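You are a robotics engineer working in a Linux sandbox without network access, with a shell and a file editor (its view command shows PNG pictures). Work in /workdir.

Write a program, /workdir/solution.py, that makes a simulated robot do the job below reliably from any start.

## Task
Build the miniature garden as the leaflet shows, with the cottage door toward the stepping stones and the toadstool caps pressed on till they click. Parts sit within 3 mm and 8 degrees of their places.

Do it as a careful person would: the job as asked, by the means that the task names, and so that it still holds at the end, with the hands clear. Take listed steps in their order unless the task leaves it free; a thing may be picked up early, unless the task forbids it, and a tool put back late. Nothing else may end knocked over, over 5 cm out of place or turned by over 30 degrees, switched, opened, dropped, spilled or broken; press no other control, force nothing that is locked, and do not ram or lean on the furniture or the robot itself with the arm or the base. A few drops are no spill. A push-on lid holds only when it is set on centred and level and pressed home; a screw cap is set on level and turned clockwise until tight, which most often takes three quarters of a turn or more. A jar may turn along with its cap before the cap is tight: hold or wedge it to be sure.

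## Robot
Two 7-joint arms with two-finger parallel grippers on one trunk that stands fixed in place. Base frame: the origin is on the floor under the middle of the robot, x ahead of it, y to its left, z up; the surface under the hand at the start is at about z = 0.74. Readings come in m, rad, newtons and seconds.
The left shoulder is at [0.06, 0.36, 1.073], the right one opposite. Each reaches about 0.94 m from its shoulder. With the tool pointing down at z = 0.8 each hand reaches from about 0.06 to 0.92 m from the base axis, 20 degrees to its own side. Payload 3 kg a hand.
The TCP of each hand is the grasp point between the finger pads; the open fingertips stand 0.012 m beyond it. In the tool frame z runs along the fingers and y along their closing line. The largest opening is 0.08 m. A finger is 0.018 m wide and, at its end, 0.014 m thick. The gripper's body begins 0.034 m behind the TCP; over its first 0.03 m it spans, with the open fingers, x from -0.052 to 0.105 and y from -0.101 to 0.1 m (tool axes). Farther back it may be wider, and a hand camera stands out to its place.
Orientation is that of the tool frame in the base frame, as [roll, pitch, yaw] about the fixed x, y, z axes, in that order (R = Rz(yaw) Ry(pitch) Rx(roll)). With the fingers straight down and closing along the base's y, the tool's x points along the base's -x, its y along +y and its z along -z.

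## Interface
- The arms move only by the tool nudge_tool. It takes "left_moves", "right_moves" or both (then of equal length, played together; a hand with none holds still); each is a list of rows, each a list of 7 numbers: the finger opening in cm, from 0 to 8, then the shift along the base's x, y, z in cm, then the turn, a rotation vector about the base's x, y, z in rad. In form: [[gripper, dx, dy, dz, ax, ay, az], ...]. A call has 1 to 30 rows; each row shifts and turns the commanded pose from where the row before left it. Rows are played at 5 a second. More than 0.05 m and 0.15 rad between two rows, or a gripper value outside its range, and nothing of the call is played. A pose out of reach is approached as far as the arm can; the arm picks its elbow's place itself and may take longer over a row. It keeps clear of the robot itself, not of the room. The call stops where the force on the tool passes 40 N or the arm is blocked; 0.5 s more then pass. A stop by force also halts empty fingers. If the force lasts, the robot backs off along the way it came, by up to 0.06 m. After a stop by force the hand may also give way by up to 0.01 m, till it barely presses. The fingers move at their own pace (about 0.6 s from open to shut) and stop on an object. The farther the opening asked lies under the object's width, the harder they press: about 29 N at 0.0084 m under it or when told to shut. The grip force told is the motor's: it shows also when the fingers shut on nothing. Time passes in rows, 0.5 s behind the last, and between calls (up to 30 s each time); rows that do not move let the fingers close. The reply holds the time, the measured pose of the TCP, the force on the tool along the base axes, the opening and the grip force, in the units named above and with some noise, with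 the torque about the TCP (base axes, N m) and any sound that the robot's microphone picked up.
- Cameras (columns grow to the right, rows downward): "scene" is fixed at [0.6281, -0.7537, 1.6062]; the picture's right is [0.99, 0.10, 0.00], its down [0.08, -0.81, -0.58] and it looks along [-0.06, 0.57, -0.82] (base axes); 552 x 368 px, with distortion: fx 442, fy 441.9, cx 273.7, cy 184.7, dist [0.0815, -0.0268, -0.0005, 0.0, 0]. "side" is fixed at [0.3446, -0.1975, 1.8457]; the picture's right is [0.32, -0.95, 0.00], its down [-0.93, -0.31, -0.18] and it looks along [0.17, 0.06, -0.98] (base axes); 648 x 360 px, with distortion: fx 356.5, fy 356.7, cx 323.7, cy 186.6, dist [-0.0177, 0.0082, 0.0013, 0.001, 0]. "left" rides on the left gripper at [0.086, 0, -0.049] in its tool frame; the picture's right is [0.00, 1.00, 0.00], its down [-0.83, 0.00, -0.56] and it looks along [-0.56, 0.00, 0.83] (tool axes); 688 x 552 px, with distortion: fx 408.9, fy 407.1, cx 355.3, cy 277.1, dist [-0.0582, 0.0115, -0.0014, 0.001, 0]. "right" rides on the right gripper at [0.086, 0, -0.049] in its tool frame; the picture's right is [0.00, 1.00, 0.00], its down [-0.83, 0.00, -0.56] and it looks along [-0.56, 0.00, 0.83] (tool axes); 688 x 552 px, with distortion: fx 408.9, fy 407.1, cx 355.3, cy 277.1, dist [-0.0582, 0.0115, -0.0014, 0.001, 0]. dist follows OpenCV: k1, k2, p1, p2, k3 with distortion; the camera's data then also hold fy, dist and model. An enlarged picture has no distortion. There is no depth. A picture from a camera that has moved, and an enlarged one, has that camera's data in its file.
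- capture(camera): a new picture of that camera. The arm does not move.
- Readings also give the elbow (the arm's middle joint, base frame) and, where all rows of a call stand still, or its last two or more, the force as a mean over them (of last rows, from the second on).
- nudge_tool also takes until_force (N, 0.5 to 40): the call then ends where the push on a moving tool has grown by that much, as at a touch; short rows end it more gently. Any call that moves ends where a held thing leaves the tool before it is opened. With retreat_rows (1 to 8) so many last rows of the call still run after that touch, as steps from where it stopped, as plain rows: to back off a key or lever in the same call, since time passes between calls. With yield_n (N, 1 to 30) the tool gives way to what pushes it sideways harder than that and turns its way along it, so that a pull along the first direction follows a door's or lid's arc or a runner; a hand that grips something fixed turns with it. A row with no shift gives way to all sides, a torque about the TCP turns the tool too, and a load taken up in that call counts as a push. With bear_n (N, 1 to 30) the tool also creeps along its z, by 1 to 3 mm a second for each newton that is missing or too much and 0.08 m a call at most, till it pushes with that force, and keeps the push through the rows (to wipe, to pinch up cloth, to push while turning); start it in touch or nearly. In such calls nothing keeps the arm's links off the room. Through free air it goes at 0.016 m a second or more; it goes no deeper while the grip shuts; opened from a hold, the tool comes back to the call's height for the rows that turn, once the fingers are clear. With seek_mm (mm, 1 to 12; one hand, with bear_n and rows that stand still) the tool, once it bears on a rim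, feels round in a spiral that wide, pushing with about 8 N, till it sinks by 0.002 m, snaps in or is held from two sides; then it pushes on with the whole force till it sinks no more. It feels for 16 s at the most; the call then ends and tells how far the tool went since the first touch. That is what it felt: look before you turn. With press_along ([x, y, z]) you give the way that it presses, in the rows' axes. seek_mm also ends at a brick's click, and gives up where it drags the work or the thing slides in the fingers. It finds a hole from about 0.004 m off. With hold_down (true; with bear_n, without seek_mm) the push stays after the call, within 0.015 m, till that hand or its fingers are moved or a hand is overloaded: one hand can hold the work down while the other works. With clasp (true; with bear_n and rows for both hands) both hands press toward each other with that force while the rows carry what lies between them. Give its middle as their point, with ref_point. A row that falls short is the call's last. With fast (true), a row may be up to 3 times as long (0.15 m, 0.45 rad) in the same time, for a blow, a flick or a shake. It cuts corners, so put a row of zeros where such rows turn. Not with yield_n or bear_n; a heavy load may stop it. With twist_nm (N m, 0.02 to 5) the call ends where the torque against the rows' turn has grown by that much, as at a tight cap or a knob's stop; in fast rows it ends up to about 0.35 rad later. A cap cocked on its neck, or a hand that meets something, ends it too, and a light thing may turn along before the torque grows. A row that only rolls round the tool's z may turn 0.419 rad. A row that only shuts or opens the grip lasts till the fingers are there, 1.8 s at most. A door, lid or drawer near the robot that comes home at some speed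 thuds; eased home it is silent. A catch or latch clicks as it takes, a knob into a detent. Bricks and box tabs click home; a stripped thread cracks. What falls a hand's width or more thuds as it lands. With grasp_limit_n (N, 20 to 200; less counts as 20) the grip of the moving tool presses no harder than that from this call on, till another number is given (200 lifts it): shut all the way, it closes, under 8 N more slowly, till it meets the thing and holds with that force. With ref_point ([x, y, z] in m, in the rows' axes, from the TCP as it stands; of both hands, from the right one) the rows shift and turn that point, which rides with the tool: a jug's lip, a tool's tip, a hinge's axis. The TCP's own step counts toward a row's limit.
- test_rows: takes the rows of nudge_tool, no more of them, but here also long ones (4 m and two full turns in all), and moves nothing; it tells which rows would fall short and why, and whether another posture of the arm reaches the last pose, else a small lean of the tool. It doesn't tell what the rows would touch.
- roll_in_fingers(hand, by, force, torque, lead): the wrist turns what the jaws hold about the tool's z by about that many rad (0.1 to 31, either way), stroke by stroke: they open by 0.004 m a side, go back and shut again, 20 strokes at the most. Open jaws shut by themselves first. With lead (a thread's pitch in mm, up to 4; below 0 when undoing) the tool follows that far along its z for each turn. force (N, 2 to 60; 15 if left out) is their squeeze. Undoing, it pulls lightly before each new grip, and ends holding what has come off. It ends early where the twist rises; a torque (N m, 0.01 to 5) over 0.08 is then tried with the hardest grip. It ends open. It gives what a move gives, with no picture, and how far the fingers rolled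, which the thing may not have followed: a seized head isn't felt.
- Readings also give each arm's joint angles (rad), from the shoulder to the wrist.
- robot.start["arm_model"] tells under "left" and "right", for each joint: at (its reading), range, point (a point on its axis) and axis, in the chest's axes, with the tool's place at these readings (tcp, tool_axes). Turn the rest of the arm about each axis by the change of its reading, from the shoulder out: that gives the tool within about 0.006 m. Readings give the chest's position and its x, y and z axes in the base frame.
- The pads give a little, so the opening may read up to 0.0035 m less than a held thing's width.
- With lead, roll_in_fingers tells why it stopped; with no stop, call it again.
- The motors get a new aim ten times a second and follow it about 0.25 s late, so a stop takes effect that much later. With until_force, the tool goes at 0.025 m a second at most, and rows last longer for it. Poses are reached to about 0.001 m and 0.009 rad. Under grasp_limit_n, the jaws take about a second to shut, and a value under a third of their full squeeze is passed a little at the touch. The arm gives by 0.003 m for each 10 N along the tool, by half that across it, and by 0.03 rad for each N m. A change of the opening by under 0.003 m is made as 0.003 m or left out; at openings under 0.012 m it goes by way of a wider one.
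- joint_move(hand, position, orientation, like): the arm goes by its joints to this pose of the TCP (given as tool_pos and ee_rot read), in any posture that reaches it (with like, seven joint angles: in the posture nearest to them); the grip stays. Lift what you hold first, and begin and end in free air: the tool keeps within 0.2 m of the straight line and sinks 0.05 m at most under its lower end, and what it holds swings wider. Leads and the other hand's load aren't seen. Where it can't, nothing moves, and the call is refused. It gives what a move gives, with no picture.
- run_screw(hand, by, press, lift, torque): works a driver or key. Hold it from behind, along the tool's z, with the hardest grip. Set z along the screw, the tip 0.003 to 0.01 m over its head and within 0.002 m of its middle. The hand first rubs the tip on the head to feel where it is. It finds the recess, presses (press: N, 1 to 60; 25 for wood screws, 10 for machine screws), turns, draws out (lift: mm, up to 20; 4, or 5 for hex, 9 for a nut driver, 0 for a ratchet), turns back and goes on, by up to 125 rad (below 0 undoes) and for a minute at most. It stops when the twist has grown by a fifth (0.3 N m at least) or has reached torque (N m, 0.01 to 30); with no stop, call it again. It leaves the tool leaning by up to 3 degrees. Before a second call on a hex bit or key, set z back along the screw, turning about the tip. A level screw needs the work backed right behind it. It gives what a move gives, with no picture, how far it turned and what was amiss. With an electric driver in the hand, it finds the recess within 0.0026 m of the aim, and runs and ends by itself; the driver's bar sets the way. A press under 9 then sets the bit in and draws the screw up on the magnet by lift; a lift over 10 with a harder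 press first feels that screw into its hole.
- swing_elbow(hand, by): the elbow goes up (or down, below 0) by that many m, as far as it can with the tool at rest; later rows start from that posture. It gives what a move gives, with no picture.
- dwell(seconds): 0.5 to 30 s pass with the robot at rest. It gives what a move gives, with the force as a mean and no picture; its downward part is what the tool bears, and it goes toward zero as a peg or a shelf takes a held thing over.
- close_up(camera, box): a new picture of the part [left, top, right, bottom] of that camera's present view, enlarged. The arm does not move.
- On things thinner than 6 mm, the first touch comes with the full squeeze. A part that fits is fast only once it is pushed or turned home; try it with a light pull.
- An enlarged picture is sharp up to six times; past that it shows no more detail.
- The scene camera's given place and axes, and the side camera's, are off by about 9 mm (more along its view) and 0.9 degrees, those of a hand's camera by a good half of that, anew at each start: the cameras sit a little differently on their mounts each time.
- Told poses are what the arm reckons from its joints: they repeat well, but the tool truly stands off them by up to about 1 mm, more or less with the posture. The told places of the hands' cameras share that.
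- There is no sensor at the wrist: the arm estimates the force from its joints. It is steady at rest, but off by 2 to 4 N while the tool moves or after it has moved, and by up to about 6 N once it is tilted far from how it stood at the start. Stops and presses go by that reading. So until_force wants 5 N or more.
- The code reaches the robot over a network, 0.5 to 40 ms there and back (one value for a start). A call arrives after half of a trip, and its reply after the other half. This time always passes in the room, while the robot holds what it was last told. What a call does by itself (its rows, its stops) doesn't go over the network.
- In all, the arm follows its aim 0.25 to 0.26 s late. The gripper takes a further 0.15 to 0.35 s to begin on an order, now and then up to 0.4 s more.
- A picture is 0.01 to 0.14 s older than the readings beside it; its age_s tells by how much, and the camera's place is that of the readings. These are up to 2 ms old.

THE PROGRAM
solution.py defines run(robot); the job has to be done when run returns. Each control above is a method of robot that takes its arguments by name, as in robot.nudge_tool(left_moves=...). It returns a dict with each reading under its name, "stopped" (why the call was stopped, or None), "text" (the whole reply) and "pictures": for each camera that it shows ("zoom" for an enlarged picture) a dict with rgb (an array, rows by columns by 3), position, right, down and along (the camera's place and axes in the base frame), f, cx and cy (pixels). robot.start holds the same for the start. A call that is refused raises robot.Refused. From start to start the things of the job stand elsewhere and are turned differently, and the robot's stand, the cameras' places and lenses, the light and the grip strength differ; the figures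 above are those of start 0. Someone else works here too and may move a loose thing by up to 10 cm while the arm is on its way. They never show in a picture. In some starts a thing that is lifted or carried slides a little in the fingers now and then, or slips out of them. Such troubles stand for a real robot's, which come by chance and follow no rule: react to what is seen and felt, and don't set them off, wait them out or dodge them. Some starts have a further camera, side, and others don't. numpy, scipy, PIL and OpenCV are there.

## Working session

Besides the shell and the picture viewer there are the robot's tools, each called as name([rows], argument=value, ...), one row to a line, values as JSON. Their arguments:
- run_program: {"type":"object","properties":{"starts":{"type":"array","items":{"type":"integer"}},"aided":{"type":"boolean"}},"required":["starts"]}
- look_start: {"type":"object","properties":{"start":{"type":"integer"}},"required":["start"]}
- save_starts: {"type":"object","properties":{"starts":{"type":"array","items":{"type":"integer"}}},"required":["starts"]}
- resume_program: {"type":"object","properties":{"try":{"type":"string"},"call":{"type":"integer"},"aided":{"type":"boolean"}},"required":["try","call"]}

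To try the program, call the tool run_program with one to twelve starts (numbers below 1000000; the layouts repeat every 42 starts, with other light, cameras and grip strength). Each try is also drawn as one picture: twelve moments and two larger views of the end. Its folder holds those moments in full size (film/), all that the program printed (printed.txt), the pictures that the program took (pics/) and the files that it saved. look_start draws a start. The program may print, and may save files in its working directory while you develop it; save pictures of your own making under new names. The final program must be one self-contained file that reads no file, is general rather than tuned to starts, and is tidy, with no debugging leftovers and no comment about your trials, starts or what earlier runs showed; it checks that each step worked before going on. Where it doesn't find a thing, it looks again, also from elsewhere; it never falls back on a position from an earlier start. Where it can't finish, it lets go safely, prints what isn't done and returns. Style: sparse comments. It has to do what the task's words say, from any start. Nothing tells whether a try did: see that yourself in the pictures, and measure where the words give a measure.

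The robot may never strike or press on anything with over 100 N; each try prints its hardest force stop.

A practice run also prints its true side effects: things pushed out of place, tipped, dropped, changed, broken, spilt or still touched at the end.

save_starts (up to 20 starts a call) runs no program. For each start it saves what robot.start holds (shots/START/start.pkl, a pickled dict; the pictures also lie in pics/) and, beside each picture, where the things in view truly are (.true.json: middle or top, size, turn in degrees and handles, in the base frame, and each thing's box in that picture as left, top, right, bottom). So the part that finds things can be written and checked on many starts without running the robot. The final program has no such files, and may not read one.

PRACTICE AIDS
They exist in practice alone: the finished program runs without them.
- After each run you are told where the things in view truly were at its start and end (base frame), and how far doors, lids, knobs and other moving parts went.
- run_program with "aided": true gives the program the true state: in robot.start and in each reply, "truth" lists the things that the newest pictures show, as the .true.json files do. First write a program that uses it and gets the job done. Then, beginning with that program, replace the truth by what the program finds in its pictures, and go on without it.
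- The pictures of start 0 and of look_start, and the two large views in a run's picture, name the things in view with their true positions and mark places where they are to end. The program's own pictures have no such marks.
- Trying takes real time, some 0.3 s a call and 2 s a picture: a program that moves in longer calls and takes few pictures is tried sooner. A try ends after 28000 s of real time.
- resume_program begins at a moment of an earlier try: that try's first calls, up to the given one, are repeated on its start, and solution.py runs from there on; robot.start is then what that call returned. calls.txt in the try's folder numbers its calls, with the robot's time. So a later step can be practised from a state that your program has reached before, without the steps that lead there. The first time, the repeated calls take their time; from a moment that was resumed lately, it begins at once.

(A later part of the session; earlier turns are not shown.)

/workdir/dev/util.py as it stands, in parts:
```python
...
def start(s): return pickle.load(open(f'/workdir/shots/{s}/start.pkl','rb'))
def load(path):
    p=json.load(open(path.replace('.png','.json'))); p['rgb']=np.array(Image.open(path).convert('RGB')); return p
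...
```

```bash
cd /workdir; cat dev/util.py dev/lib0.py dev/feas.py dev/parts0.py; cat solution.py
```

```text
import json,glob,pickle,numpy as np,cv2
from PIL import Image
def truth(s):
    th={}
    for f in glob.glob(f'/workdir/shots/{s}/pics/*.true.json'):
        for t in json.load(open(f))['things']:
            th[(t['name'],tuple(t['centre']))]=t
    return list(th.values())
def start(s): return pickle.load(open(f'/workdir/shots/{s}/start.pkl','rb'))
def load(path):
    p=json.load(open(path.replace('.png','.json'))); p['rgb']=np.array(Image.open(path).convert('RGB')); return p
def project(p,X):
    X=np.asarray(X,float); d=X-np.array(p['position'])
    z=d@np.array(p['along']); x=d@np.array(p['right'])/z; y=d@np.array(p['down'])/z
    if 'dist' in p:
        k1,k2,p1,p2,k3=p['dist']; r2=x*x+y*y; g=1+k1*r2+k2*r2*r2+k3*r2**3
        x,y=x*g+2*p1*x*y+p2*(r2+2*x*x), y*g+p1*(r2+2*y*y)+2*p2*x*y
    return np.stack([p['f']*x+p['cx'],p.get('fy',p['f'])*y+p['cy']],-1)
def ortho(p,c,yaw,z,w,h,res):
    u=(np.arange(int(w/res))+.5)*res-w/2; v=h/2-(np.arange(int(h/res))+.5)*res
    U,V=np.meshgrid(u,v); cs,sn=np.cos(yaw),np.sin(yaw)
    X=np.stack([c[0]+cs*U-sn*V,c[1]+sn*U+cs*V,np.full_like(U,z)],-1)
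    q=project(p,X).astype(np.float32)
    return cv2.remap(p['rgb'],q[...,0],q[...,1],cv2.INTER_LINEAR)
def montage(ims,n,path):
    h=max(i.shape[0] for i in ims); w=max(i.shape[1] for i in ims)
    M=np.zeros((h*((len(ims)+n-1)//n),w*n,3),np.uint8)
    for k,i in enumerate(ims):
        if i.ndim==2: i=np.dstack([i]*3)
        M[k//n*h:k//n*h+i.shape[0],k%n*w:k%n*w+i.shape[1]]=i
    Image.fromarray(M).save(path)
import numpy as np, time, json, pickle
from scipy.spatial.transform import Rotation as Rot
DOWN=np.array([[-1.,0,0],[0,1,0],[0,0,-1]])
def Rz(a): return Rot.from_euler('z',a).as_matrix()
def tool(yaw,pitch=0.,roll=0.):
    return Rz(np.radians(yaw))@Rot.from_euler('xy',[roll,pitch],degrees=True).as_matrix()@DOWN
class B:
    def __init__(s,robot):
        s.r=robot; s.st=dict(robot.start); s.g={'left':8,'right':8}; s.log=[]
    def upd(s,r):
        s.st.update({k:v for k,v in r.items() if k!='pictures'}); return r
    def pose(s,h):
        return np.array(s.st[h+'_tool_pos']),Rot.from_euler('xyz',s.st[h+'_ee_rot']).as_matrix()
    def rows(s,h,p,R,g=None,step=0.045):
        p0,R0=s.pose(h); R=R0 if R is None else R
        if g is not None: s.g[h]=g
        d=np.array(p)-p0; w=Rot.from_matrix(R@R0.T).as_rotvec()
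        n=max(1,int(np.ceil(max(np.linalg.norm(d)/step,np.linalg.norm(w)/0.14))))
        return [[s.g[h],*(d*100/n),*(w/n)]]*n
    def go(s,h,p,R=None,g=None,step=0.045,**k):
        rows=s.rows(h,p,R,g,step)
        while rows:
            t=time.time()
            r=s.upd(s.r.nudge_tool(**{h+'_moves':[list(map(float,x)) for x in rows[:30]]},**k)); rows=rows[30:]
            if r['stopped']: print('STOP',r['stopped']); break
        print('go',h,np.round(p,4),'->',s.st[h+'_tool_pos'],s.st[h+'_ee_rot'],s.st[h+'_ft_force'],s.st[h+'_joint angles'],list(r.get('pictures',{})),round(time.time()-t,2))
        return r
    def look(s,h,target,dist,yaw,pitch=0,roll=0):
        R=tool(yaw,pitch,roll)
        along=R@np.array([-0.5618,0,0.8273])
        cam=np.array(target)-along*dist
        return s.go(h,cam-R@np.array([0.086,0,-0.049]),R)
import sys,time
from util import truth,start
for f in 'a_geom b_kit c_view d_arm e_plan'.split(): exec(open(f'/workdir/src/{f}.py').read())
np.set_printoptions(precision=2,suppress=True,linewidth=200)
def world(s):
    th=truth(s); o=[t for t in th if t['name'] in('plant cup','spout')][0]
    off=np.array(o['centre'][:2])-([0.56,0.395] if o['name']=='spout' else [0.635,0.402])
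    P=lambda t: pose((t['centre'][0]*1000,t['centre'][1]*1000,740),yaw=rad(t['yaw']))
    base=P([t for t in th if t['name']=='garden base'][0]); K={k.name:k for k in KINDS}
    d=start(s); chest=pose(np.array(d['chest position'])*1000)
    return base,pose((816+off[0]*1000,-80+off[1]*1000,740)),[(K[t['name']],P(t)) for t in th if t['name'] in K],{h:Chain(d['arm_model'][h],chest) for h in('left','right')}
if __name__=='__main__':
  G={k:grasps_of(k) for k in KINDS}; print({k.name:len(g) for k,g in G.items()})
  for s in map(int,sys.argv[1:]):
    base,leaf,parts,ch=world(s); out=[]; t0=time.time(); loose=list(parts); built=[]
    for kind,seat,on in STEPS:
        i=[j for j,p in enumerate(loose) if p[0] is kind][0]; _,T=loose.pop(i)
        room=Room(740,base,leaf,[carry(t,k.cloud) for k,t in loose+built]); best=None
        for h,c in ch.items():
            r,g,sl=room.judge(c,[T@x.tool for x in G[kind]],[x.opening for x in G[kind]])
            for j in np.nonzero((r>3)&(g>1))[0]:
                cost=G[kind][j].cost+max(0,10-r[j])/2
                if best is None or cost<best[0]: best=(cost,h,r[j],sl[j],deg(tilt_of((T@G[kind][j].tool)@pose(rot=DOWN))))
        if best is None: out.append('%s NONE %s'%(kind.name,T[:2,3]))
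        elif best[0]>2: out.append('%s c%.1f %s r%.0f s%.2f t%.0f'%(kind.name,*best))
        built.append((kind,base@pose(seat)))
    print(s,round(time.time()-t0),*out,sep=' | ')
import sys
exec(open('/workdir/src/a_geom.py').read()); exec(open('/workdir/src/c_view.py').read())
import pickle
from util import montage
np.set_printoptions(precision=2,suppress=True,linewidth=200)
V=pickle.load(open('/workdir/runs/004_start0/views.pkl','rb'))
x,zb=pickle.load(open('cal0.pkl','rb'))
def mk(v):
    y=x[:6] if v['hand']=='right' else x[6:12]
    w=View(v['pic'],pose(y[:3]*1000,turn(y[3:]).T)); w.T=shifted(w.T,x[12:15]*1000*(v['hand']=='left')); return w
def bridge(p):
    L,W,h,px,py,pw,z0,z1,r,e,d0,d1,dw,q=p
    rail=lambda x: z1-(z1-z0)*(x/27)**2
    deck=lambda x: d1-(d1-d0)*(x/33)**2
    S=[box(pm(L),pm(W),(1,h),'blue')]
    xs=np.linspace(-33,33,10)
    S+=[prism([(a,deck(a)),(b,deck(b)),(a,deck(a)-2.6),(b,deck(b)-2.6)],pm(dw),1,'plank') for a,b in zip(xs,xs[1:])]
    xs=np.linspace(-e,e,7)
    for y in (-py,py):
        S+=[box(pm(pw,x),pm(pw,y),(deck(x)-1,rail(x)),'wood') for x in (-px,-q,q,px)]
        S+=[Solid([(x,y+u,rail(x)+v) for x in (a,b) for u,v,_ in ring(r,0,10)],'wood') for a,b in zip(xs,xs[1:])]
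    return S
def fence(p):
    L,W,h,pitch,pw,pt,z1,z2,r0,r1,rh,rt=p
    S=[box(pm(L),pm(W),(1,h),'foot')]
    S+=[prism([(x-pw,h),(x+pw,h),(x-pw,z1),(x+pw,z1),(x,z2)],pm(pt),1,'white') for x in (np.arange(6)-2.5)*pitch]
    return S+[box(pm(2.5*pitch),pm(rt),pm(rh,z),'white') for z in (r0,r1)]
def roof(p):
    L,W,z0,z1,z2,hw=p
    zs=z2-(z2-z1)*hw/W
    g=[(-W,z0),(W,z0),(-W,z1),(W,z1),(0,z2)]
    return [prism(g,s,0,'tile') for s in((-L,-hw),(hw,L))]+[prism([(s*W,z0),(s*W,z1),(s*hw,z0),(s*hw,zs)],pm(hw),0,'tile') for s in(-1,1)]+[box(pm(19.5),pm(15.5),(0,z0),'tile')]
def cottage(p):
    L,W,H,t,h,dx,dw,dz,dz2,wx,ww,wz0,wz1=p
    S=[box(pm(L),pm(W),(1,h),'grey')]
    for s in(-1,1): S+=[box(pm(L),(s*W,s*(W-t)),(h,H),'cream'),box((s*L,s*(L-t)),pm(W),(h,H),'cream'),box((s*L,s*(L+.5)),pm(ww),(wz0,wz1),'yellow')]
    S+=[prism([(dx-dw,h),(dx+dw,h)]+[(dx+dw*np.cos(a),dz+(dz2-dz)*np.sin(a)) for a in np.linspace(0,np.pi,7)],(-W-.6,-W),1,'door'),box(pm(ww,wx),(-W-.5,-W),(wz0,wz1),'yellow')]
    return S
def star(prof,mat):
    R=[(ring(o,z,12),ring(i,z,12,np.pi/12),z) for o,i,z in prof]
    return [Solid([q for o,i,z in R for q in (o[k],i[k],i[k-1],(0,0,z))],mat) for k in range(12)]
M={
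'cap':([0.685,-0.36,0],[16,9,14.3,11.2,6,18.5,0.01],lambda p:[lathe([(p[0],p[6]),(p[0],p[1]),(p[2],12),(p[3],15.3),(p[4],17.5),(.5,p[5])],'red')]),
'stem':([0.58,-0.369,0],[8,9,8.5,14.5,6,28,3,33.2,1.7,35],lambda p:[lathe([(p[0],1),(p[0],p[1])],'cream'),lathe([(p[0],p[1]),(p[2],p[3]),(p[4],p[5])],'cream'),lathe([(p[6],p[5]),(p[6],p[7]),(p[8],p[9])],'cream')]),
'trunk':([0.574,0.054,0],[8,8,7,30,3.8,66,2.5,68],lambda p:[lathe([(p[0],1),(p[0],8),(p[2],p[3])],'bark'),lathe([(p[4],p[3]),(p[4],p[5]),(p[6],p[7])],'bark')]),
'lamp':([0.674,0.113,-114],[8,9,3,14,44.5,12.5,58,15,3,66],lambda p:[lathe([(p[0],1),(p[0],p[1]),(p[2],p[3])],'black'),lathe([(p[2],p[3]),(p[2],p[4])],'black'),square([(p[5],p[4]),(p[5],p[6])],'yellow'),square([(p[7],p[6]),(p[8],p[9])],'black')]),
'chimney':([0.383,-0.009,2],[11,29,14,38],lambda p:[square([(p[0],1),(p[0],p[1])],'grey'),square([(p[2],p[1]),(p[2],p[3])],'stone')]),
'top':([0.746,0.041,179],[20,18.5,8.3,10.5,20.4,42,10.2,19.9,18.4],lambda p:star([(p[7],p[8],0),(p[0],p[1],p[2]),(p[3],p[6],p[4])],'fir')+[lathe([(p[3],p[4]),(.1,p[5])],'fir',24)]),
'tier':([0.819,0.229,-127.5],[27,25.3,9,12,24,4.5],lambda p:star([(p[0],p[1],0),(p[0],p[1],p[2]),(p[3],p[3],p[4])],'fir')+[lathe([(p[5],p[4]-1),(p[5],p[4]+.02)],'black')]),
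'roof':([0.576,0.155,115],[27,25,7,11,31,5.8],roof),
'cottage':([0.629,0.252,-146],[24,20,52,4,12.5,-10,7,31,35.5,11,6,26,38],cottage),
'bridge':([0.746,-0.201,96],[33,13,8,26,11.5,1.5,27.2,33.8,1.5,28.3,11.2,20.7,13,9],bridge),
'fence':([0.765,-0.311,-11],[28,6,7.4,9.6,3,2,33.4,37.3,14.8,27.8,1.5,1],fence),
}
def draw(v,T,pts,w=None):
    im=v.rgb.copy()
    for q in v.project(carry(T,pts)): cv2.circle(im,(int(q[0]*8),int(q[1]*8)),8,(255,0,255),-1,cv2.LINE_AA,3)
    return im[::-1,::-1][:,70:620]
if __name__=='__main__':
  ims=[]
  for n in sys.argv[1:]:
    c,p0,fn=M[n]; p0=np.array(p0,float); p=p0.copy(); vs=[mk(v) for v in V if v['name']==n]
    ps=np.array([c[0]*1000,c[1]*1000,739.3,c[2]]); ps0=ps.copy(); sh=np.zeros((len(vs),2))
    for reach in (3,2,2,1.5,1,1,.7,.5,.5,.4):
        S=Shape(fn(p)); T=pose(ps[:3],yaw=rad(ps[3])); J=[];r=[];w=[]
        dP=[(np.vstack([s.points for s in fn(p+1e-3*np.eye(len(p))[i])])-S.points)/1e-3 for i in range(len(p))]
        for vi,v in enumerate(vs):
            pts,tg,rim,(en,fr)=outline(S,carry(inv(T),v.eye),.7); E=Edges(v,T,pts,tg,reach*1.2); o,ww=E.matches(reach); j=E.jacobian(T,ps[:3])
            en,fr=en[E.keep],fr[E.keep][:,None]
            jp=np.array([(((d[en[:,0]]*(1-fr)+d[en[:,1]]*fr)@T[:3,:3].T)*j[:,:3]).sum(1) for d in dP]).T
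            js=np.zeros((len(o),2*len(vs))); js[:,2*vi:2*vi+2]=-E.normals*E.scale
            J.append(np.c_[j[:,:3],j[:,5]*np.pi/180,jp,js]/E.scale); r.append(o/E.scale); w.append(ww)
        J=np.vstack(J); r=np.concatenate(r); w=np.concatenate(w); d=np.zeros(J.shape[1])
        pr=np.r_[0.01,0.01,30,.1,np.full(len(p),.3 if reach<2 else 300),np.full(sh.size,30)]; cur=np.r_[ps-ps0,p-p0,sh.ravel()]
        for _ in range(6):
            ww=w/(1+((r-J@d)/(reach/4))**2); d=np.linalg.solve(J.T@(J*ww[:,None])+np.diag(pr),J.T@(ww*r)-pr*cur)
        ps+=d[:4]; p+=d[4:4+len(p)]; ds=d[4+len(p):].reshape(-1,2); sh+=ds
        for v,s_ in zip(vs,ds): v.T=shifted(v.T,v.T[:3,:2]@s_)
    print(n,ps,p,'shift',sh.ravel(),'inl',(w*(abs(r)<.2)>0).mean())
    S=Shape(fn(p)); T=pose(ps[:3],yaw=rad(ps[3]))
    ims+=[draw(v,T,outline(S,carry(inv(T),v.eye),.7)[0]) for v in vs[1:2] if n in('cap','top','tier','cottage')]
  montage(ims,4,'/tmp/m.png')
import numpy as np, time, json, pickle
from scipy.spatial.transform import Rotation as Rot
DOWN=np.array([[-1.,0,0],[0,1,0],[0,0,-1]])
def Rz(a): return Rot.from_euler('z',a).as_matrix()
def tool(yaw,pitch=0.,roll=0.):
    return Rz(np.radians(yaw))@Rot.from_euler('xy',[roll,pitch],degrees=True).as_matrix()@DOWN
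class B:
    def __init__(s,robot):
        s.r=robot; s.st=dict(robot.start); s.g={'left':8,'right':8}; s.log=[]
    def upd(s,r):
        s.st.update({k:v for k,v in r.items() if k!='pictures'}); return r
    def pose(s,h):
        return np.array(s.st[h+'_tool_pos']),Rot.from_euler('xyz',s.st[h+'_ee_rot']).as_matrix()
    def rows(s,h,p,R,g=None,step=0.045):
        p0,R0=s.pose(h); R=R0 if R is None else R
        if g is not None: s.g[h]=g
        d=np.array(p)-p0; w=Rot.from_matrix(R@R0.T).as_rotvec()
        n=max(1,int(np.ceil(max(np.linalg.norm(d)/step,np.linalg.norm(w)/0.14))))
        return [[s.g[h],*(d*100/n),*(w/n)]]*n
    def go(s,h,p,R=None,g=None,step=0.045,**k):
        rows=s.rows(h,p,R,g,step)
        while rows:
            t=time.time()
            r=s.upd(s.r.nudge_tool(**{h+'_moves':[list(map(float,x)) for x in rows[:30]]},**k)); rows=rows[30:]
            if r['stopped']: print('STOP',r['stopped']); break
        print('go',h,np.round(p,4),'->',s.st[h+'_tool_pos'],s.st[h+'_ee_rot'],s.st[h+'_ft_force'],s.st[h+'_joint angles'],list(r.get('pictures',{})),round(time.time()-t,2))
        return r
    def look(s,h,target,dist,yaw,pitch=0,roll=0):
        R=tool(yaw,pitch,roll)
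        along=R@np.array([-0.5618,0,0.8273])
        cam=np.array(target)-along*dist
        return s.go(h,cam-R@np.array([0.086,0,-0.049]),R)
def run(robot):
    b=B(robot); rng=np.random.default_rng(0); h='right'
    b.go('left',[0.45,0.4,1.08],tool(0))
    aim=list(b.pose(h))
    def err():
        p0,R0=b.pose(h); return np.r_[(aim[0]-p0)*1000,Rot.from_matrix(aim[1]@R0.T).as_rotvec()*1000]
    def f(e): return '[%4.1f %4.1f %4.1f|%2.0f %2.0f %2.0f]'%tuple(e)
    def rows(rs,**k):
        for x in rs:
            aim[0]=aim[0]+np.array(x[:3])/100; aim[1]=Rot.from_rotvec(x[3:]).as_matrix()@aim[1]
        r=b.upd(robot.nudge_tool(right_moves=[[8,*map(float,x)] for x in rs],**k))
        if r['stopped']: print(r['stopped'])
        return err()
    def to(p,R):
        d=np.r_[(p-aim[0])*100,Rot.from_matrix(R@aim[1].T).as_rotvec()]
        n=int(max(np.linalg.norm(d[:3])/4.5,np.linalg.norm(d[3:])/.14))+1
        return rows([d/n]*n)
    E=[]; z=np.array([0,0,1.,0,0,0])
    for i in range(14):
        p=np.array([rng.uniform(.42,.74),rng.uniform(-.25,.08),.90]); R=tool(rng.uniform(-70,120),rng.uniform(-15,10))
        e=[to(p,R),rows([0*z]*8),rows([-z]*2),rows([-z*.1]*8),rows([-z*.05]*8,until_force=6),rows([-z*.02]*15)]
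        w=[np.r_[np.cos(t*1.0)*.2,np.sin(t*1.0)*.2,np.sin(t*1.3)*.2,np.sin(t*1.0)*.012,np.cos(t*1.0)*.012,np.cos(t*1.3)*.012]*(1-t/20) for t in range(21)]
        e.append(rows(list(np.diff([0*z]+w,axis=0))))
        e.append(rows([-z*.1]*3))
        print(*map(f,e)); E.append(e)
    np.set_printoptions(precision=2,suppress=True)
    print(np.mean(E,0)); print(np.std(E,0))
```

View /workdir/start0/pics/000_scene.png

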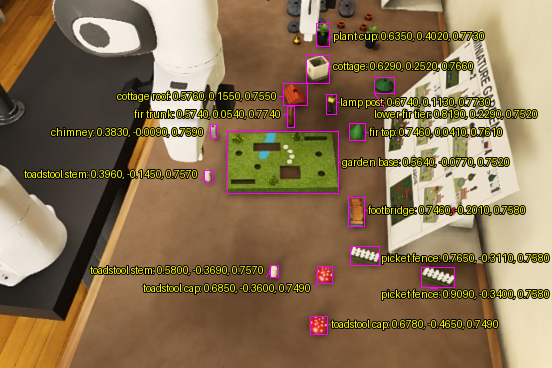

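```bash
cd /workdir; ls shots/0 shots/0/pics runs/004_start0 runs/004_start0/*| head -120; cat shots/0/pics/*scene*.true.json | head -60; cat runs/007_start0/calls.txt | head -5
```

```text
runs/004_start0/calls.txt
runs/004_start0/film.png
runs/004_start0/printed.txt
runs/004_start0/solution.py
runs/004_start0/views.pkl

runs/004_start0:
calls.txt
film
film.png
pics
printed.txt
solution.py
views.pkl

runs/004_start0/film:
00_0s.png
01_12s.png
02_19s.png
03_33s.png
04_47s.png
05_53s.png
06_66s.png
07_73s.png
08_86s.png
09_100s.png
10_105s.png
11_114s.png

runs/004_start0/pics:
000_left.json
000_left.png
000_right.json
000_right.png
000_scene.json
000_scene.png
000_side.json
000_side.png
003_right.json
003_right.png
006_right.json
006_right.png
008_right.json
008_right.png
010_right.json
010_right.png
013_right.json
013_right.png
015_right.json
015_right.png
018_right.json
018_right.png
020_zoom.json
020_zoom.png
022_zoom.json
022_zoom.png
025_zoom.json
025_zoom.png
027_zoom.json
027_zoom.png
029_zoom.json
029_zoom.png
032_zoom.json
032_zoom.png
034_zoom.json
034_zoom.png
036_zoom.json
036_zoom.png
039_zoom.json
039_zoom.png
041_zoom.json
041_zoom.png
043_zoom.json
043_zoom.png
046_zoom.json
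046_zoom.png
050_left.json
050_left.png
052_left.json
052_left.png
054_left.json
054_left.png
057_left.json
057_left.png
059_left.json
059_left.png
061_left.json
061_left.png
064_left.json
064_left.png
066_zoom.json
066_zoom.png
068_zoom.json
068_zoom.png
071_zoom.json
071_zoom.png
073_zoom.json
073_zoom.png
075_zoom.json
075_zoom.png
078_zoom.json
078_zoom.png
080_zoom.json
080_zoom.png
082_zoom.json
082_zoom.png
085_zoom.json
085_zoom.png
087_zoom.json
087_zoom.png
089_zoom.json
089_zoom.png
092_zoom.json
092_zoom.png
094_zoom.json
094_zoom.png
096_zoom.json
096_zoom.png
099_zoom.json
099_zoom.png
{"time_s": 0.0, "things": [{"name": "garden base", "centre": [0.564, -0.077, 0.752], "size": [0.26, 0.17, 0.024], "yaw": -172.0, "tilt": 0, "foot_top_z": [0.74, 0.764], "box": [227, 131, 338, 193]}, {"name": "cottage", "centre": [0.629, 0.252, 0.766], "size": [0.048, 0.04, 0.052], "yaw": -146.0, "tilt": 0, "foot_top_z": [0.74, 0.792], "box": [306, 55, 329, 83]}, {"name": "footbridge", "centre": [0.746, -0.201, 0.758], "size": [0.066, 0.027, 0.036], "yaw": 96.0, "tilt": 0, "foot_top_z": [0.74, 0.776], "box": [348, 197, 364, 226]}, {"name": "picket fence", "centre": [0.909, -0.34, 0.758], "size": [0.056, 0.012, 0.036], "yaw": 165.0, "tilt": 0, "foot_top_z": [0.74, 0.776], "box": [421, 267, 454, 287]}, {"name": "picket fence", "centre": [0.765, -0.311, 0.758], "size": [0.056, 0.012, 0.036], "yaw": -11.0, "tilt": 0, "foot_top_z": [0.74, 0.776], "box": [350, 246, 379, 265]}, {"name": "fir trunk", "centre": [0.574, 0.054, 0.774], "size": [0.016, 0.016, 0.068], "yaw": -117.0, "tilt": 0, "foot_top_z": [0.74, 0.808], "box": [287, 106, 294, 127]}, {"name": "toadstool stem", "centre": [0.396, -0.145, 0.757], "size": [0.017, 0.017, 0.035], "yaw": -74.0, "tilt": 0, "foot_top_z": [0.74, 0.775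], "box": [204, 170, 212, 182]}, {"name": "toadstool stem", "centre": [0.58, -0.369, 0.757], "size": [0.017, 0.017, 0.035], "yaw": -89.0, "tilt": 0, "foot_top_z": [0.74, 0.775], "box": [270, 265, 278, 277]}, {"name": "lamp post", "centre": [0.674, 0.113, 0.773], "size": [0.016, 0.016, 0.066], "yaw": -114.0, "tilt": 0, "foot_top_z": [0.74, 0.806], "box": [326, 94, 336, 114]}, {"name": "cottage roof", "centre": [0.576, 0.155, 0.755], "size": [0.054, 0.05, 0.031], "yaw": 115.0, "tilt": 0, "foot_top_z": [0.74, 0.771], "box": [283, 83, 307, 105]}, {"name": "chimney", "centre": [0.383, -0.009, 0.759], "size": [0.014, 0.014, 0.038], "yaw": 2.0, "tilt": 0, "foot_top_z": [0.74, 0.778], "box": [210, 124, 217, 138]}, {"name": "lower fir tier", "centre": [0.819, 0.229, 0.752], "size": [0.052, 0.052, 0.024], "yaw": -128.0, "tilt": 0, "foot_top_z": [0.74, 0.764], "box": [374, 77, 394, 93]}, {"name": "fir top", "centre": [0.746, 0.041, 0.761], "size": [0.038, 0.038, 0.042], "yaw": 179.0, "tilt": 0, "foot_top_z": [0.74, 0.782], "box": [349, 123, 365, 140]}, {"name": "toadstool cap", "centre": [0.685, -0.36, 0.749], "size": [0.032, 0.032, 0.019], "yaw": -10.0, "tilt": 0, "foot_top_z": [0.74, 0.759], "box": [317, 266, 332, 283]}, {"name": "toadstool cap", "centre": [0.678, -0.465, 0.749], "size": [0.032, 0.032, 0.019], "yaw": 117.0, "tilt": 0, "foot_top_z": [0.74, 0.759], "box": [310, 316, 327, 334]}, {"name": "plant cup", "centre": [0.635, 0.402, 0.773], "size": [0.038, 0.038, 0.066], "yaw": -90.0, "tilt": 0, "foot_top_z": [0.74, 0.806], "box": [316, 23, 329, 46]}]}1 2.7 s nudge_tool
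2 4.9 s nudge_tool
3 7.0 s nudge_tool
4 8.0 s nudge_tool
5 10.1 s nudge_tool
```

```bash
cd /workdir; cat dev/ba0.py; cat runs/004_start0/solution.py | tail -30; python3 -c "
import pickle;print(pickle.load(open('dev/cal0.pkl','rb')))"
```

```text
from util import *
from scipy.spatial.transform import Rotation as Rot
from scipy.optimize import least_squares
np.set_printoptions(precision=3,suppress=True,linewidth=200)
V=pickle.load(open('/workdir/runs/004_start0/views.pkl','rb'))
def corr(p,x,off=np.zeros(3)):
    R=np.array([p['right'],p['down'],p['along']]); U,_,Vt=np.linalg.svd(R); R=U@Vt
    R2=Rot.from_rotvec(x[3:6]).as_matrix()@R
    q=dict(p); q['position']=p['position']+R.T@x[:3]+off; q['right'],q['down'],q['along']=R2; return q
def ray(p,uv):
    K=np.array([[p['f'],0,p['cx']],[0,p.get('fy',p['f']),p['cy']],[0,0,1]])
    n=cv2.undistortPoints(uv.reshape(-1,1,2).astype(float),K,np.array(p.get('dist',[0,0,0,0,0.]),float)).reshape(-1,2)
    return np.c_[n,np.ones(len(n))]@np.array([p['right'],p['down'],p['along']])
def hit(p,uv,z):
    d=ray(p,uv); return p['position']+d*((z-p['position'][2])/d[:,2])[:,None]
if __name__=='__main__':
    B=[v for v in V if v['name']=='base']
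    c=np.array([0.564,-0.077]); yaw=np.radians(-172); W,H,res=.3,.21,.0005
    def toW(px,z):
        u=(px[:,0]+.5)*res-W/2; v=H/2-(px[:,1]+.5)*res
        return np.c_[c[0]+np.cos(yaw)*u-np.sin(yaw)*v,c[1]+np.sin(yaw)*u+np.cos(yaw)*v,np.full(len(u),z)]
    x=np.zeros(15); zb=0.756
    def cam(v,x): return corr(v['pic'],x[:6] if v['hand']=='right' else x[6:12], x[12:15]*(v['hand']=='left'))
    for it in range(4):
        O=[ortho(cam(v,x),c,yaw,zb,W,H,res) for v in B]
        def prep(o):
            g=o[...,1].astype(np.float32); g=cv2.GaussianBlur(g,(0,0),.8)/(cv2.GaussianBlur(g,(0,0),10)+1); return np.clip(g*300-172,0,255).astype(np.uint8)
        G=[prep(o) for o in O]
        o=O[5].astype(int); m=((o[...,1]>o[...,0]+8)&(o[...,1]>100)).astype(np.uint8); m=cv2.erode(cv2.morphologyEx(m,cv2.MORPH_CLOSE,np.ones((3,3))),np.ones((25,25)))
        pts=np.array([[u,v] for u in range(10,600,14) for v in range(10,420,14) if m[v,u]],np.float32)
        obs=[]
        for k,v in enumerate(B):
            sh=np.array(cv2.phaseCorrelate(cv2.GaussianBlur(O[5][...,1].astype(np.float32),(0,0),2),cv2.GaussianBlur(O[k][...,1].astype(np.float32),(0,0),2))[0],np.float32) if it==0 else 0
            q,st,err=cv2.calcOpticalFlowPyrLK(G[5],G[k],pts,(pts+sh).astype(np.float32),winSize=(25,25),maxLevel=2 if it==0 else 0,flags=cv2.OPTFLOW_USE_INITIAL_FLOW)
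            ok=(st.ravel()==1)&(err.ravel()<14)
            obs.append((ok,project(cam(v,x),toW(q,zb))))
        def res_(y):
            P=np.array([np.where(ok[:,None],hit(cam(v,y),uv,y[15])[:,:2],np.nan) for v,(ok,uv) in zip(B,obs)])
            return (P-np.nanmedian(P,0)[None]*0-np.nanmean(P,0)[None])*1000
        def f(y): r=res_(y); return np.r_[r[np.isfinite(r)],y[12:15]*100]
        y=least_squares(f,np.r_[x,zb],loss='soft_l1',f_scale=.3,x_scale=.001).x; x=y[:15]; zb=y[15]
        r=res_(y); print(it,y*1000,np.nanstd(r),[o[0].sum() for o in obs])
    print(np.nanmedian(r,1)); print(np.nanstd(r,1))
    pickle.dump((x,zb),open('cal0.pkl','wb'))
    O=[ortho(cam(v,x),c,yaw,zb,W,H,.0002) for v in B]
    Image.fromarray(np.median([O[k] for k in (0,4,5,7,11,12,3)],0).astype(np.uint8)).save('/tmp/m.png')
        along=R@np.array([-0.5618,0,0.8273])
        cam=np.array(target)-along*dist
        return s.go(h,cam-R@np.array([0.086,0,-0.049]),R)
def proj(p,X):
    d=np.array(X)-p['position']; return np.array([d@p['right'],d@p['down']])/(d@p['along'])*408+[355,277]
def run(robot):
    b=B(robot); log=[]
    def snap(h,name,zoom=None):
        if zoom is None: r=robot.capture(camera=h)
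        else: r=robot.close_up(camera=h,box=[355-zoom,277-int(zoom*.8),355+zoom,277+int(zoom*.8)])
        p=list(r['pictures'].values())[0]
        log.append(dict(name=name,hand=h,pic=p,pose=b.pose(h)))
    T={'cottage':[0.629,0.252,0.766],'bridge':[0.746,-0.201,0.758],'fence':[0.765,-0.311,0.758],'trunk':[0.574,0.054,0.774],'stem':[0.58,-0.369,0.757],
       'lamp':[0.674,0.113,0.773],'roof':[0.576,0.155,0.755],'chimney':[0.383,-0.009,0.759],'tier':[0.819,0.229,0.752],'top':[0.746,0.041,0.761],'cap':[0.685,-0.36,0.749]}
    base=[0.564,-0.077,0.755]
    def calib(h,sg):
        for d,yaw,pitch in [(0.3,0,34),(0.3,0,0),(0.3,sg*50,10),(0.3,sg*100,25),(0.22,sg*100,34),(0.22,-sg*30,34),(0.33,-sg*60,15)]:
            b.look(h,base,d,yaw,pitch); snap(h,'base')
    def parts(h,names,sg):
        for n in names:
            for d,yaw,pitch in [(0.25,0,30),(0.27,0,-22),(0.27,sg*60,-22)]:
                if n=='tier' and pitch>0: pitch=10
                b.look(h,T[n],d,yaw,pitch); snap(h,n,70)
    b.go('left',[0.45,0.4,1.08],tool(0))
    calib('right',1)
    parts('right',['bridge','fence','cap','stem'],1)
    b.go('right',[0.45,-0.4,1.08],tool(0))
    calib('left',-1)
    parts('left',['chimney','trunk','top','lamp','roof','cottage','tier'],-1)
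    pickle.dump(log,open('views.pkl','wb'))
(array([-0.00090824,  0.00158306, -0.00039984,  0.00219341, -0.00182826,
        0.01141436,  0.00108547,  0.00027693, -0.00553884, -0.00433509,
        0.0063511 , -0.00274932, -0.00053295,  0.00011163, -0.00029743]), np.float64(0.757059442036485))
```

View /workdir/runs/004_start0/pics/006_right.png

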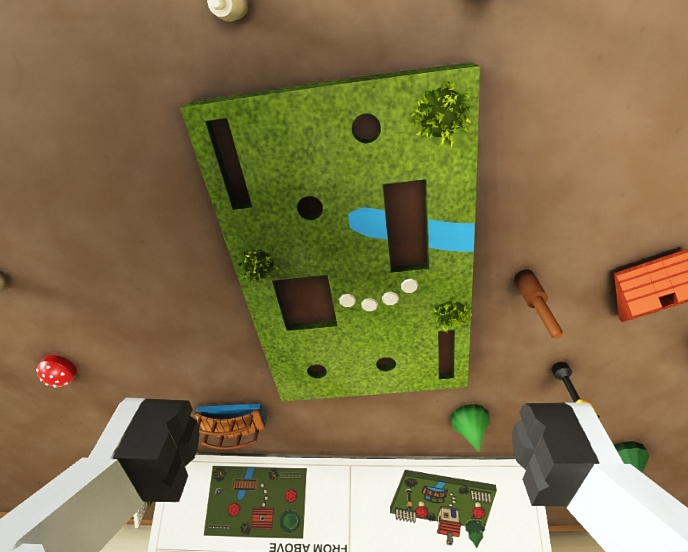

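```bash
cd /workdir; df -h . | tail -1; du -sh runs/*; python3 - <<'E'
import pickle
d=pickle.load(open('shots/0/start.pkl','rb'))
print(d.keys()); print(d['text'][:1500]); print(d['arm_model']['right']); print({k:[x for x in v if x!='rgb'] for k,v in d['pictures'].items()})
for s in range(20):
    d=pickle.load(open(f'shots/{s}/start.pkl','rb')); print(s,d['left_tool_pos'],d['left_ee_rot'],d['right_tool_pos'],d['right_ee_rot'],d['pictures']['scene']['position'])
E
```

```text
/dev/vda        252G  1.7G   80G   2% /
8.0M	runs/002_start0
8.5M	runs/003_start0
79M	runs/004_start0
32M	runs/005_start0
6.2M	runs/006_start0
6.1M	runs/007_start0
dict_keys(['stopped', 'text', 'time_s', 'left_tool_pos', 'left_ee_rot', 'left_ft_force', 'left_torque', 'left_opening', 'left_grip_force', 'left_joint angles', 'left_elbow', 'right_tool_pos', 'right_ee_rot', 'right_ft_force', 'right_torque', 'right_opening', 'right_grip_force', 'right_joint angles', 'right_elbow', 'chest position', 'chest axes', 'pictures', 'arm_model'])
time_s: 0.0
left_tool_pos: [0.6011, 0.1508, 0.9832]
left_ee_rot: [3.142, 0.0, -3.141]
left_ft_force: [0.0, 0.0, 0.0]
left_torque: [0.0, 0.0, 0.0]
left_opening: 0.0799
left_grip_force: 0.2
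left_joint angles: [0.286, 0.194, 0.086, 2.058, -0.021, 0.892, 0.384]
left_elbow: [0.1942, 0.3131, 1.3671]
right_tool_pos: [0.4583, -0.29, 1.0819]
right_ee_rot: [3.141, 0.0, 3.142]
right_ft_force: [0.0, 0.0, 0.0]
right_torque: [0.0, 0.0, 0.0]
right_opening: 0.0799
right_grip_force: 0.1
right_joint angles: [0.087, -0.449, 0.08, 2.499, 0.038, 1.091, 0.141]
right_elbow: [-0.0027, -0.359, 1.3929]
chest position: [0.0, -0.0002, 1.0729]
chest axes: [[1.0, 0.0, 0.0], [0.0, 1.0, 0.0], [0.0, 0.0, 1.0]]
{'at': [0.08692, -0.44872, 0.08029, 2.49949, 0.03892, 1.09013, 0.14155], 'range': [[-2.86234, 2.86234], [-1.72788, 1.72788], [-2.86234, 2.86234], [0.10472, 3.03687], [-2.86234, 2.86234], [-0.57596, 3.12414], [-3.64774, 2.07694]], 'point': [[0.06, -0.36, 0.0], [0.06, -0.36, 0.0], [-0.0766, -0.3719, 0.2847], [-0.0034, -0.3589, 0.3204], [0.371, -0.3024, 0.2159], [0.371, -0.3024, 0.2159], [0.4581, -0.29, 0.1089]], 'axis': [[0.0, 0.0, 1.0], [-0.0869, 0.9962, 0.0], [-0.4322, -0.0377, 0.901], [-0.1586, 0.9867, -0.0348], [0.8778, 0.1248, -0.4625], [-0.1409, 0.99, -0.0003], [0.0, -0.0003, -1.0]], 'slides': [False, False, False, False, False, False, False], 'tcp': [0.4581, -0.29, 0.0089], 'tool_axes': [[-1.0, 0.0002, 0.0001], [0.0002, 1.0, -0.0003], [0.0, -0.0003, -1.0]]}
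{'scene': ['position', 'right', 'down', 'along', 'f', 'cx', 'cy', 'fy', 'dist', 'model', 'age_s'], 'right': ['position', 'right', 'down', 'along', 'f', 'cx', 'cy', 'fy', 'dist', 'model', 'age_s'], 'left': ['position', 'right', 'down', 'along', 'f', 'cx', 'cy', 'fy', 'dist', 'model', 'age_s'], 'side': ['position', 'right', 'down', 'along', 'f', 'cx', 'cy', 'fy', 'dist', 'model', 'age_s']}
0 [0.6011, 0.1508, 0.9832] [3.142, 0.0, -3.141] [0.4583, -0.29, 1.0819] [3.141, 0.0, 3.142] [ 0.6281 -0.7537  1.6062]
1 [0.4808, 0.0656, 1.0373] [3.141, 0.0, 3.141] [0.5693, -0.3479, 1.0866] [-3.141, 0.0, 3.141] [ 0.0965 -0.8001  1.3795]
2 [0.549, 0.0956, 1.0159] [-3.141, -0.002, -3.14] [0.5308, -0.4381, 0.9985] [3.141, 0.002, 3.141] [ 0.8557 -0.6765  1.6264]
3 [0.6761, 0.1694, 0.9849] [3.142, 0.0, 3.14] [0.5055, -0.3178, 1.0675] [-3.141, 0.0, 3.142] [ 0.018 -1.466  1.873]
4 [0.5116, 0.1333, 1.0853] [-3.141, 0.0, -3.141] [0.4186, -0.3269, 1.0252] [3.141, -0.002, -3.141] [0.7278 0.5107 1.491 ]
5 [0.5592, 0.2368, 0.986] [-3.142, 0.0, -3.142] [0.509, -0.2516, 1.027] [3.141, 0.0, -3.141] [ 0.173  -1.1483  1.5348]
6 [0.5204, 0.132, 1.0605] [-3.141, 0.0, -3.142] [0.6052, -0.341, 1.0397] [3.142, 0.002, -3.14] [ 0.2423 -0.803   1.4162]
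7 [0.5688, 0.1604, 0.9994] [-3.141, 0.0, -3.142] [0.5779, -0.3365, 1.0812] [-3.142, 0.0, -3.142] [ 0.2092 -0.7317  1.4264]
8 [0.6118, 0.1852, 1.0594] [3.142, 0.0, 3.141] [0.5133, -0.2525, 1.0384] [3.141, -0.002, -3.141] [0.1052 0.6084 1.4499]
9 [0.6377, 0.1744, 1.0844] [3.141, 0.0, 3.142] [0.5124, -0.4085, 1.0647] [-3.14, -0.004, -3.14] [0.397  0.6717 1.3734]
10 [0.5221, 0.2288, 1.0095] [3.141, 0.0, -3.142] [0.6208, -0.1802, 1.0707] [-3.141, 0.0, -3.141] [0.9016 0.4548 1.5839]
11 [0.4797, 0.2051, 1.0271] [-3.14, 0.002, -3.138] [0.5451, -0.2398, 1.0425] [3.139, 0.0, 3.14] [ 0.0414 -1.2633  1.9189]
12 [0.5633, 0.2551, 1.0522] [-3.142, 0.0, -3.142] [0.5158, -0.0994, 1.0518] [-3.141, 0.0, 3.141] [ 0.8789 -0.6827  1.4648]
13 [0.5753, 0.2788, 0.9965] [3.142, 0.0, -3.142] [0.6509, -0.2466, 1.0317] [-3.142, 0.002, 3.141] [0.878  0.4152 1.5946]
14 [0.5392, 0.2111, 1.0407] [-3.141, 0.0, -3.142] [0.4869, -0.2619, 1.0502] [-3.141, 0.002, 3.141] [ 0.8132 -0.5611  1.5316]
15 [0.5542, 0.2889, 1.0243] [3.141, 0.0, -3.142] [0.5361, -0.1815, 1.0219] [3.141, 0.0, 3.141] [0.838  1.0981 2.1756]
16 [0.5008, 0.1804, 0.9986] [3.141, 0.0, 3.141] [0.5332, -0.2451, 1.0057] [-3.141, 0.0, -3.141] [ 0.9095 -0.5542  1.4784]
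17 [0.5091, 0.1938, 1.0383] [-3.142, 0.0, -3.141] [0.6239, -0.2719, 0.9858] [-3.141, 0.0, 3.14] [-0.2218  1.1712  1.708 ]
18 [0.4868, 0.1849, 0.9867] [3.141, 0.0, 3.14] [0.5597, -0.2172, 1.0712] [3.141, 0.0, 3.141] [0.9002 0.5484 1.5199]
19 [0.6589, 0.219, 0.9937] [3.14, 0.0, 3.14] [0.5186, -0.2577, 0.9972] [3.142, 0.0, 3.142] [ 0.7624 -0.6786  1.59  ]
```

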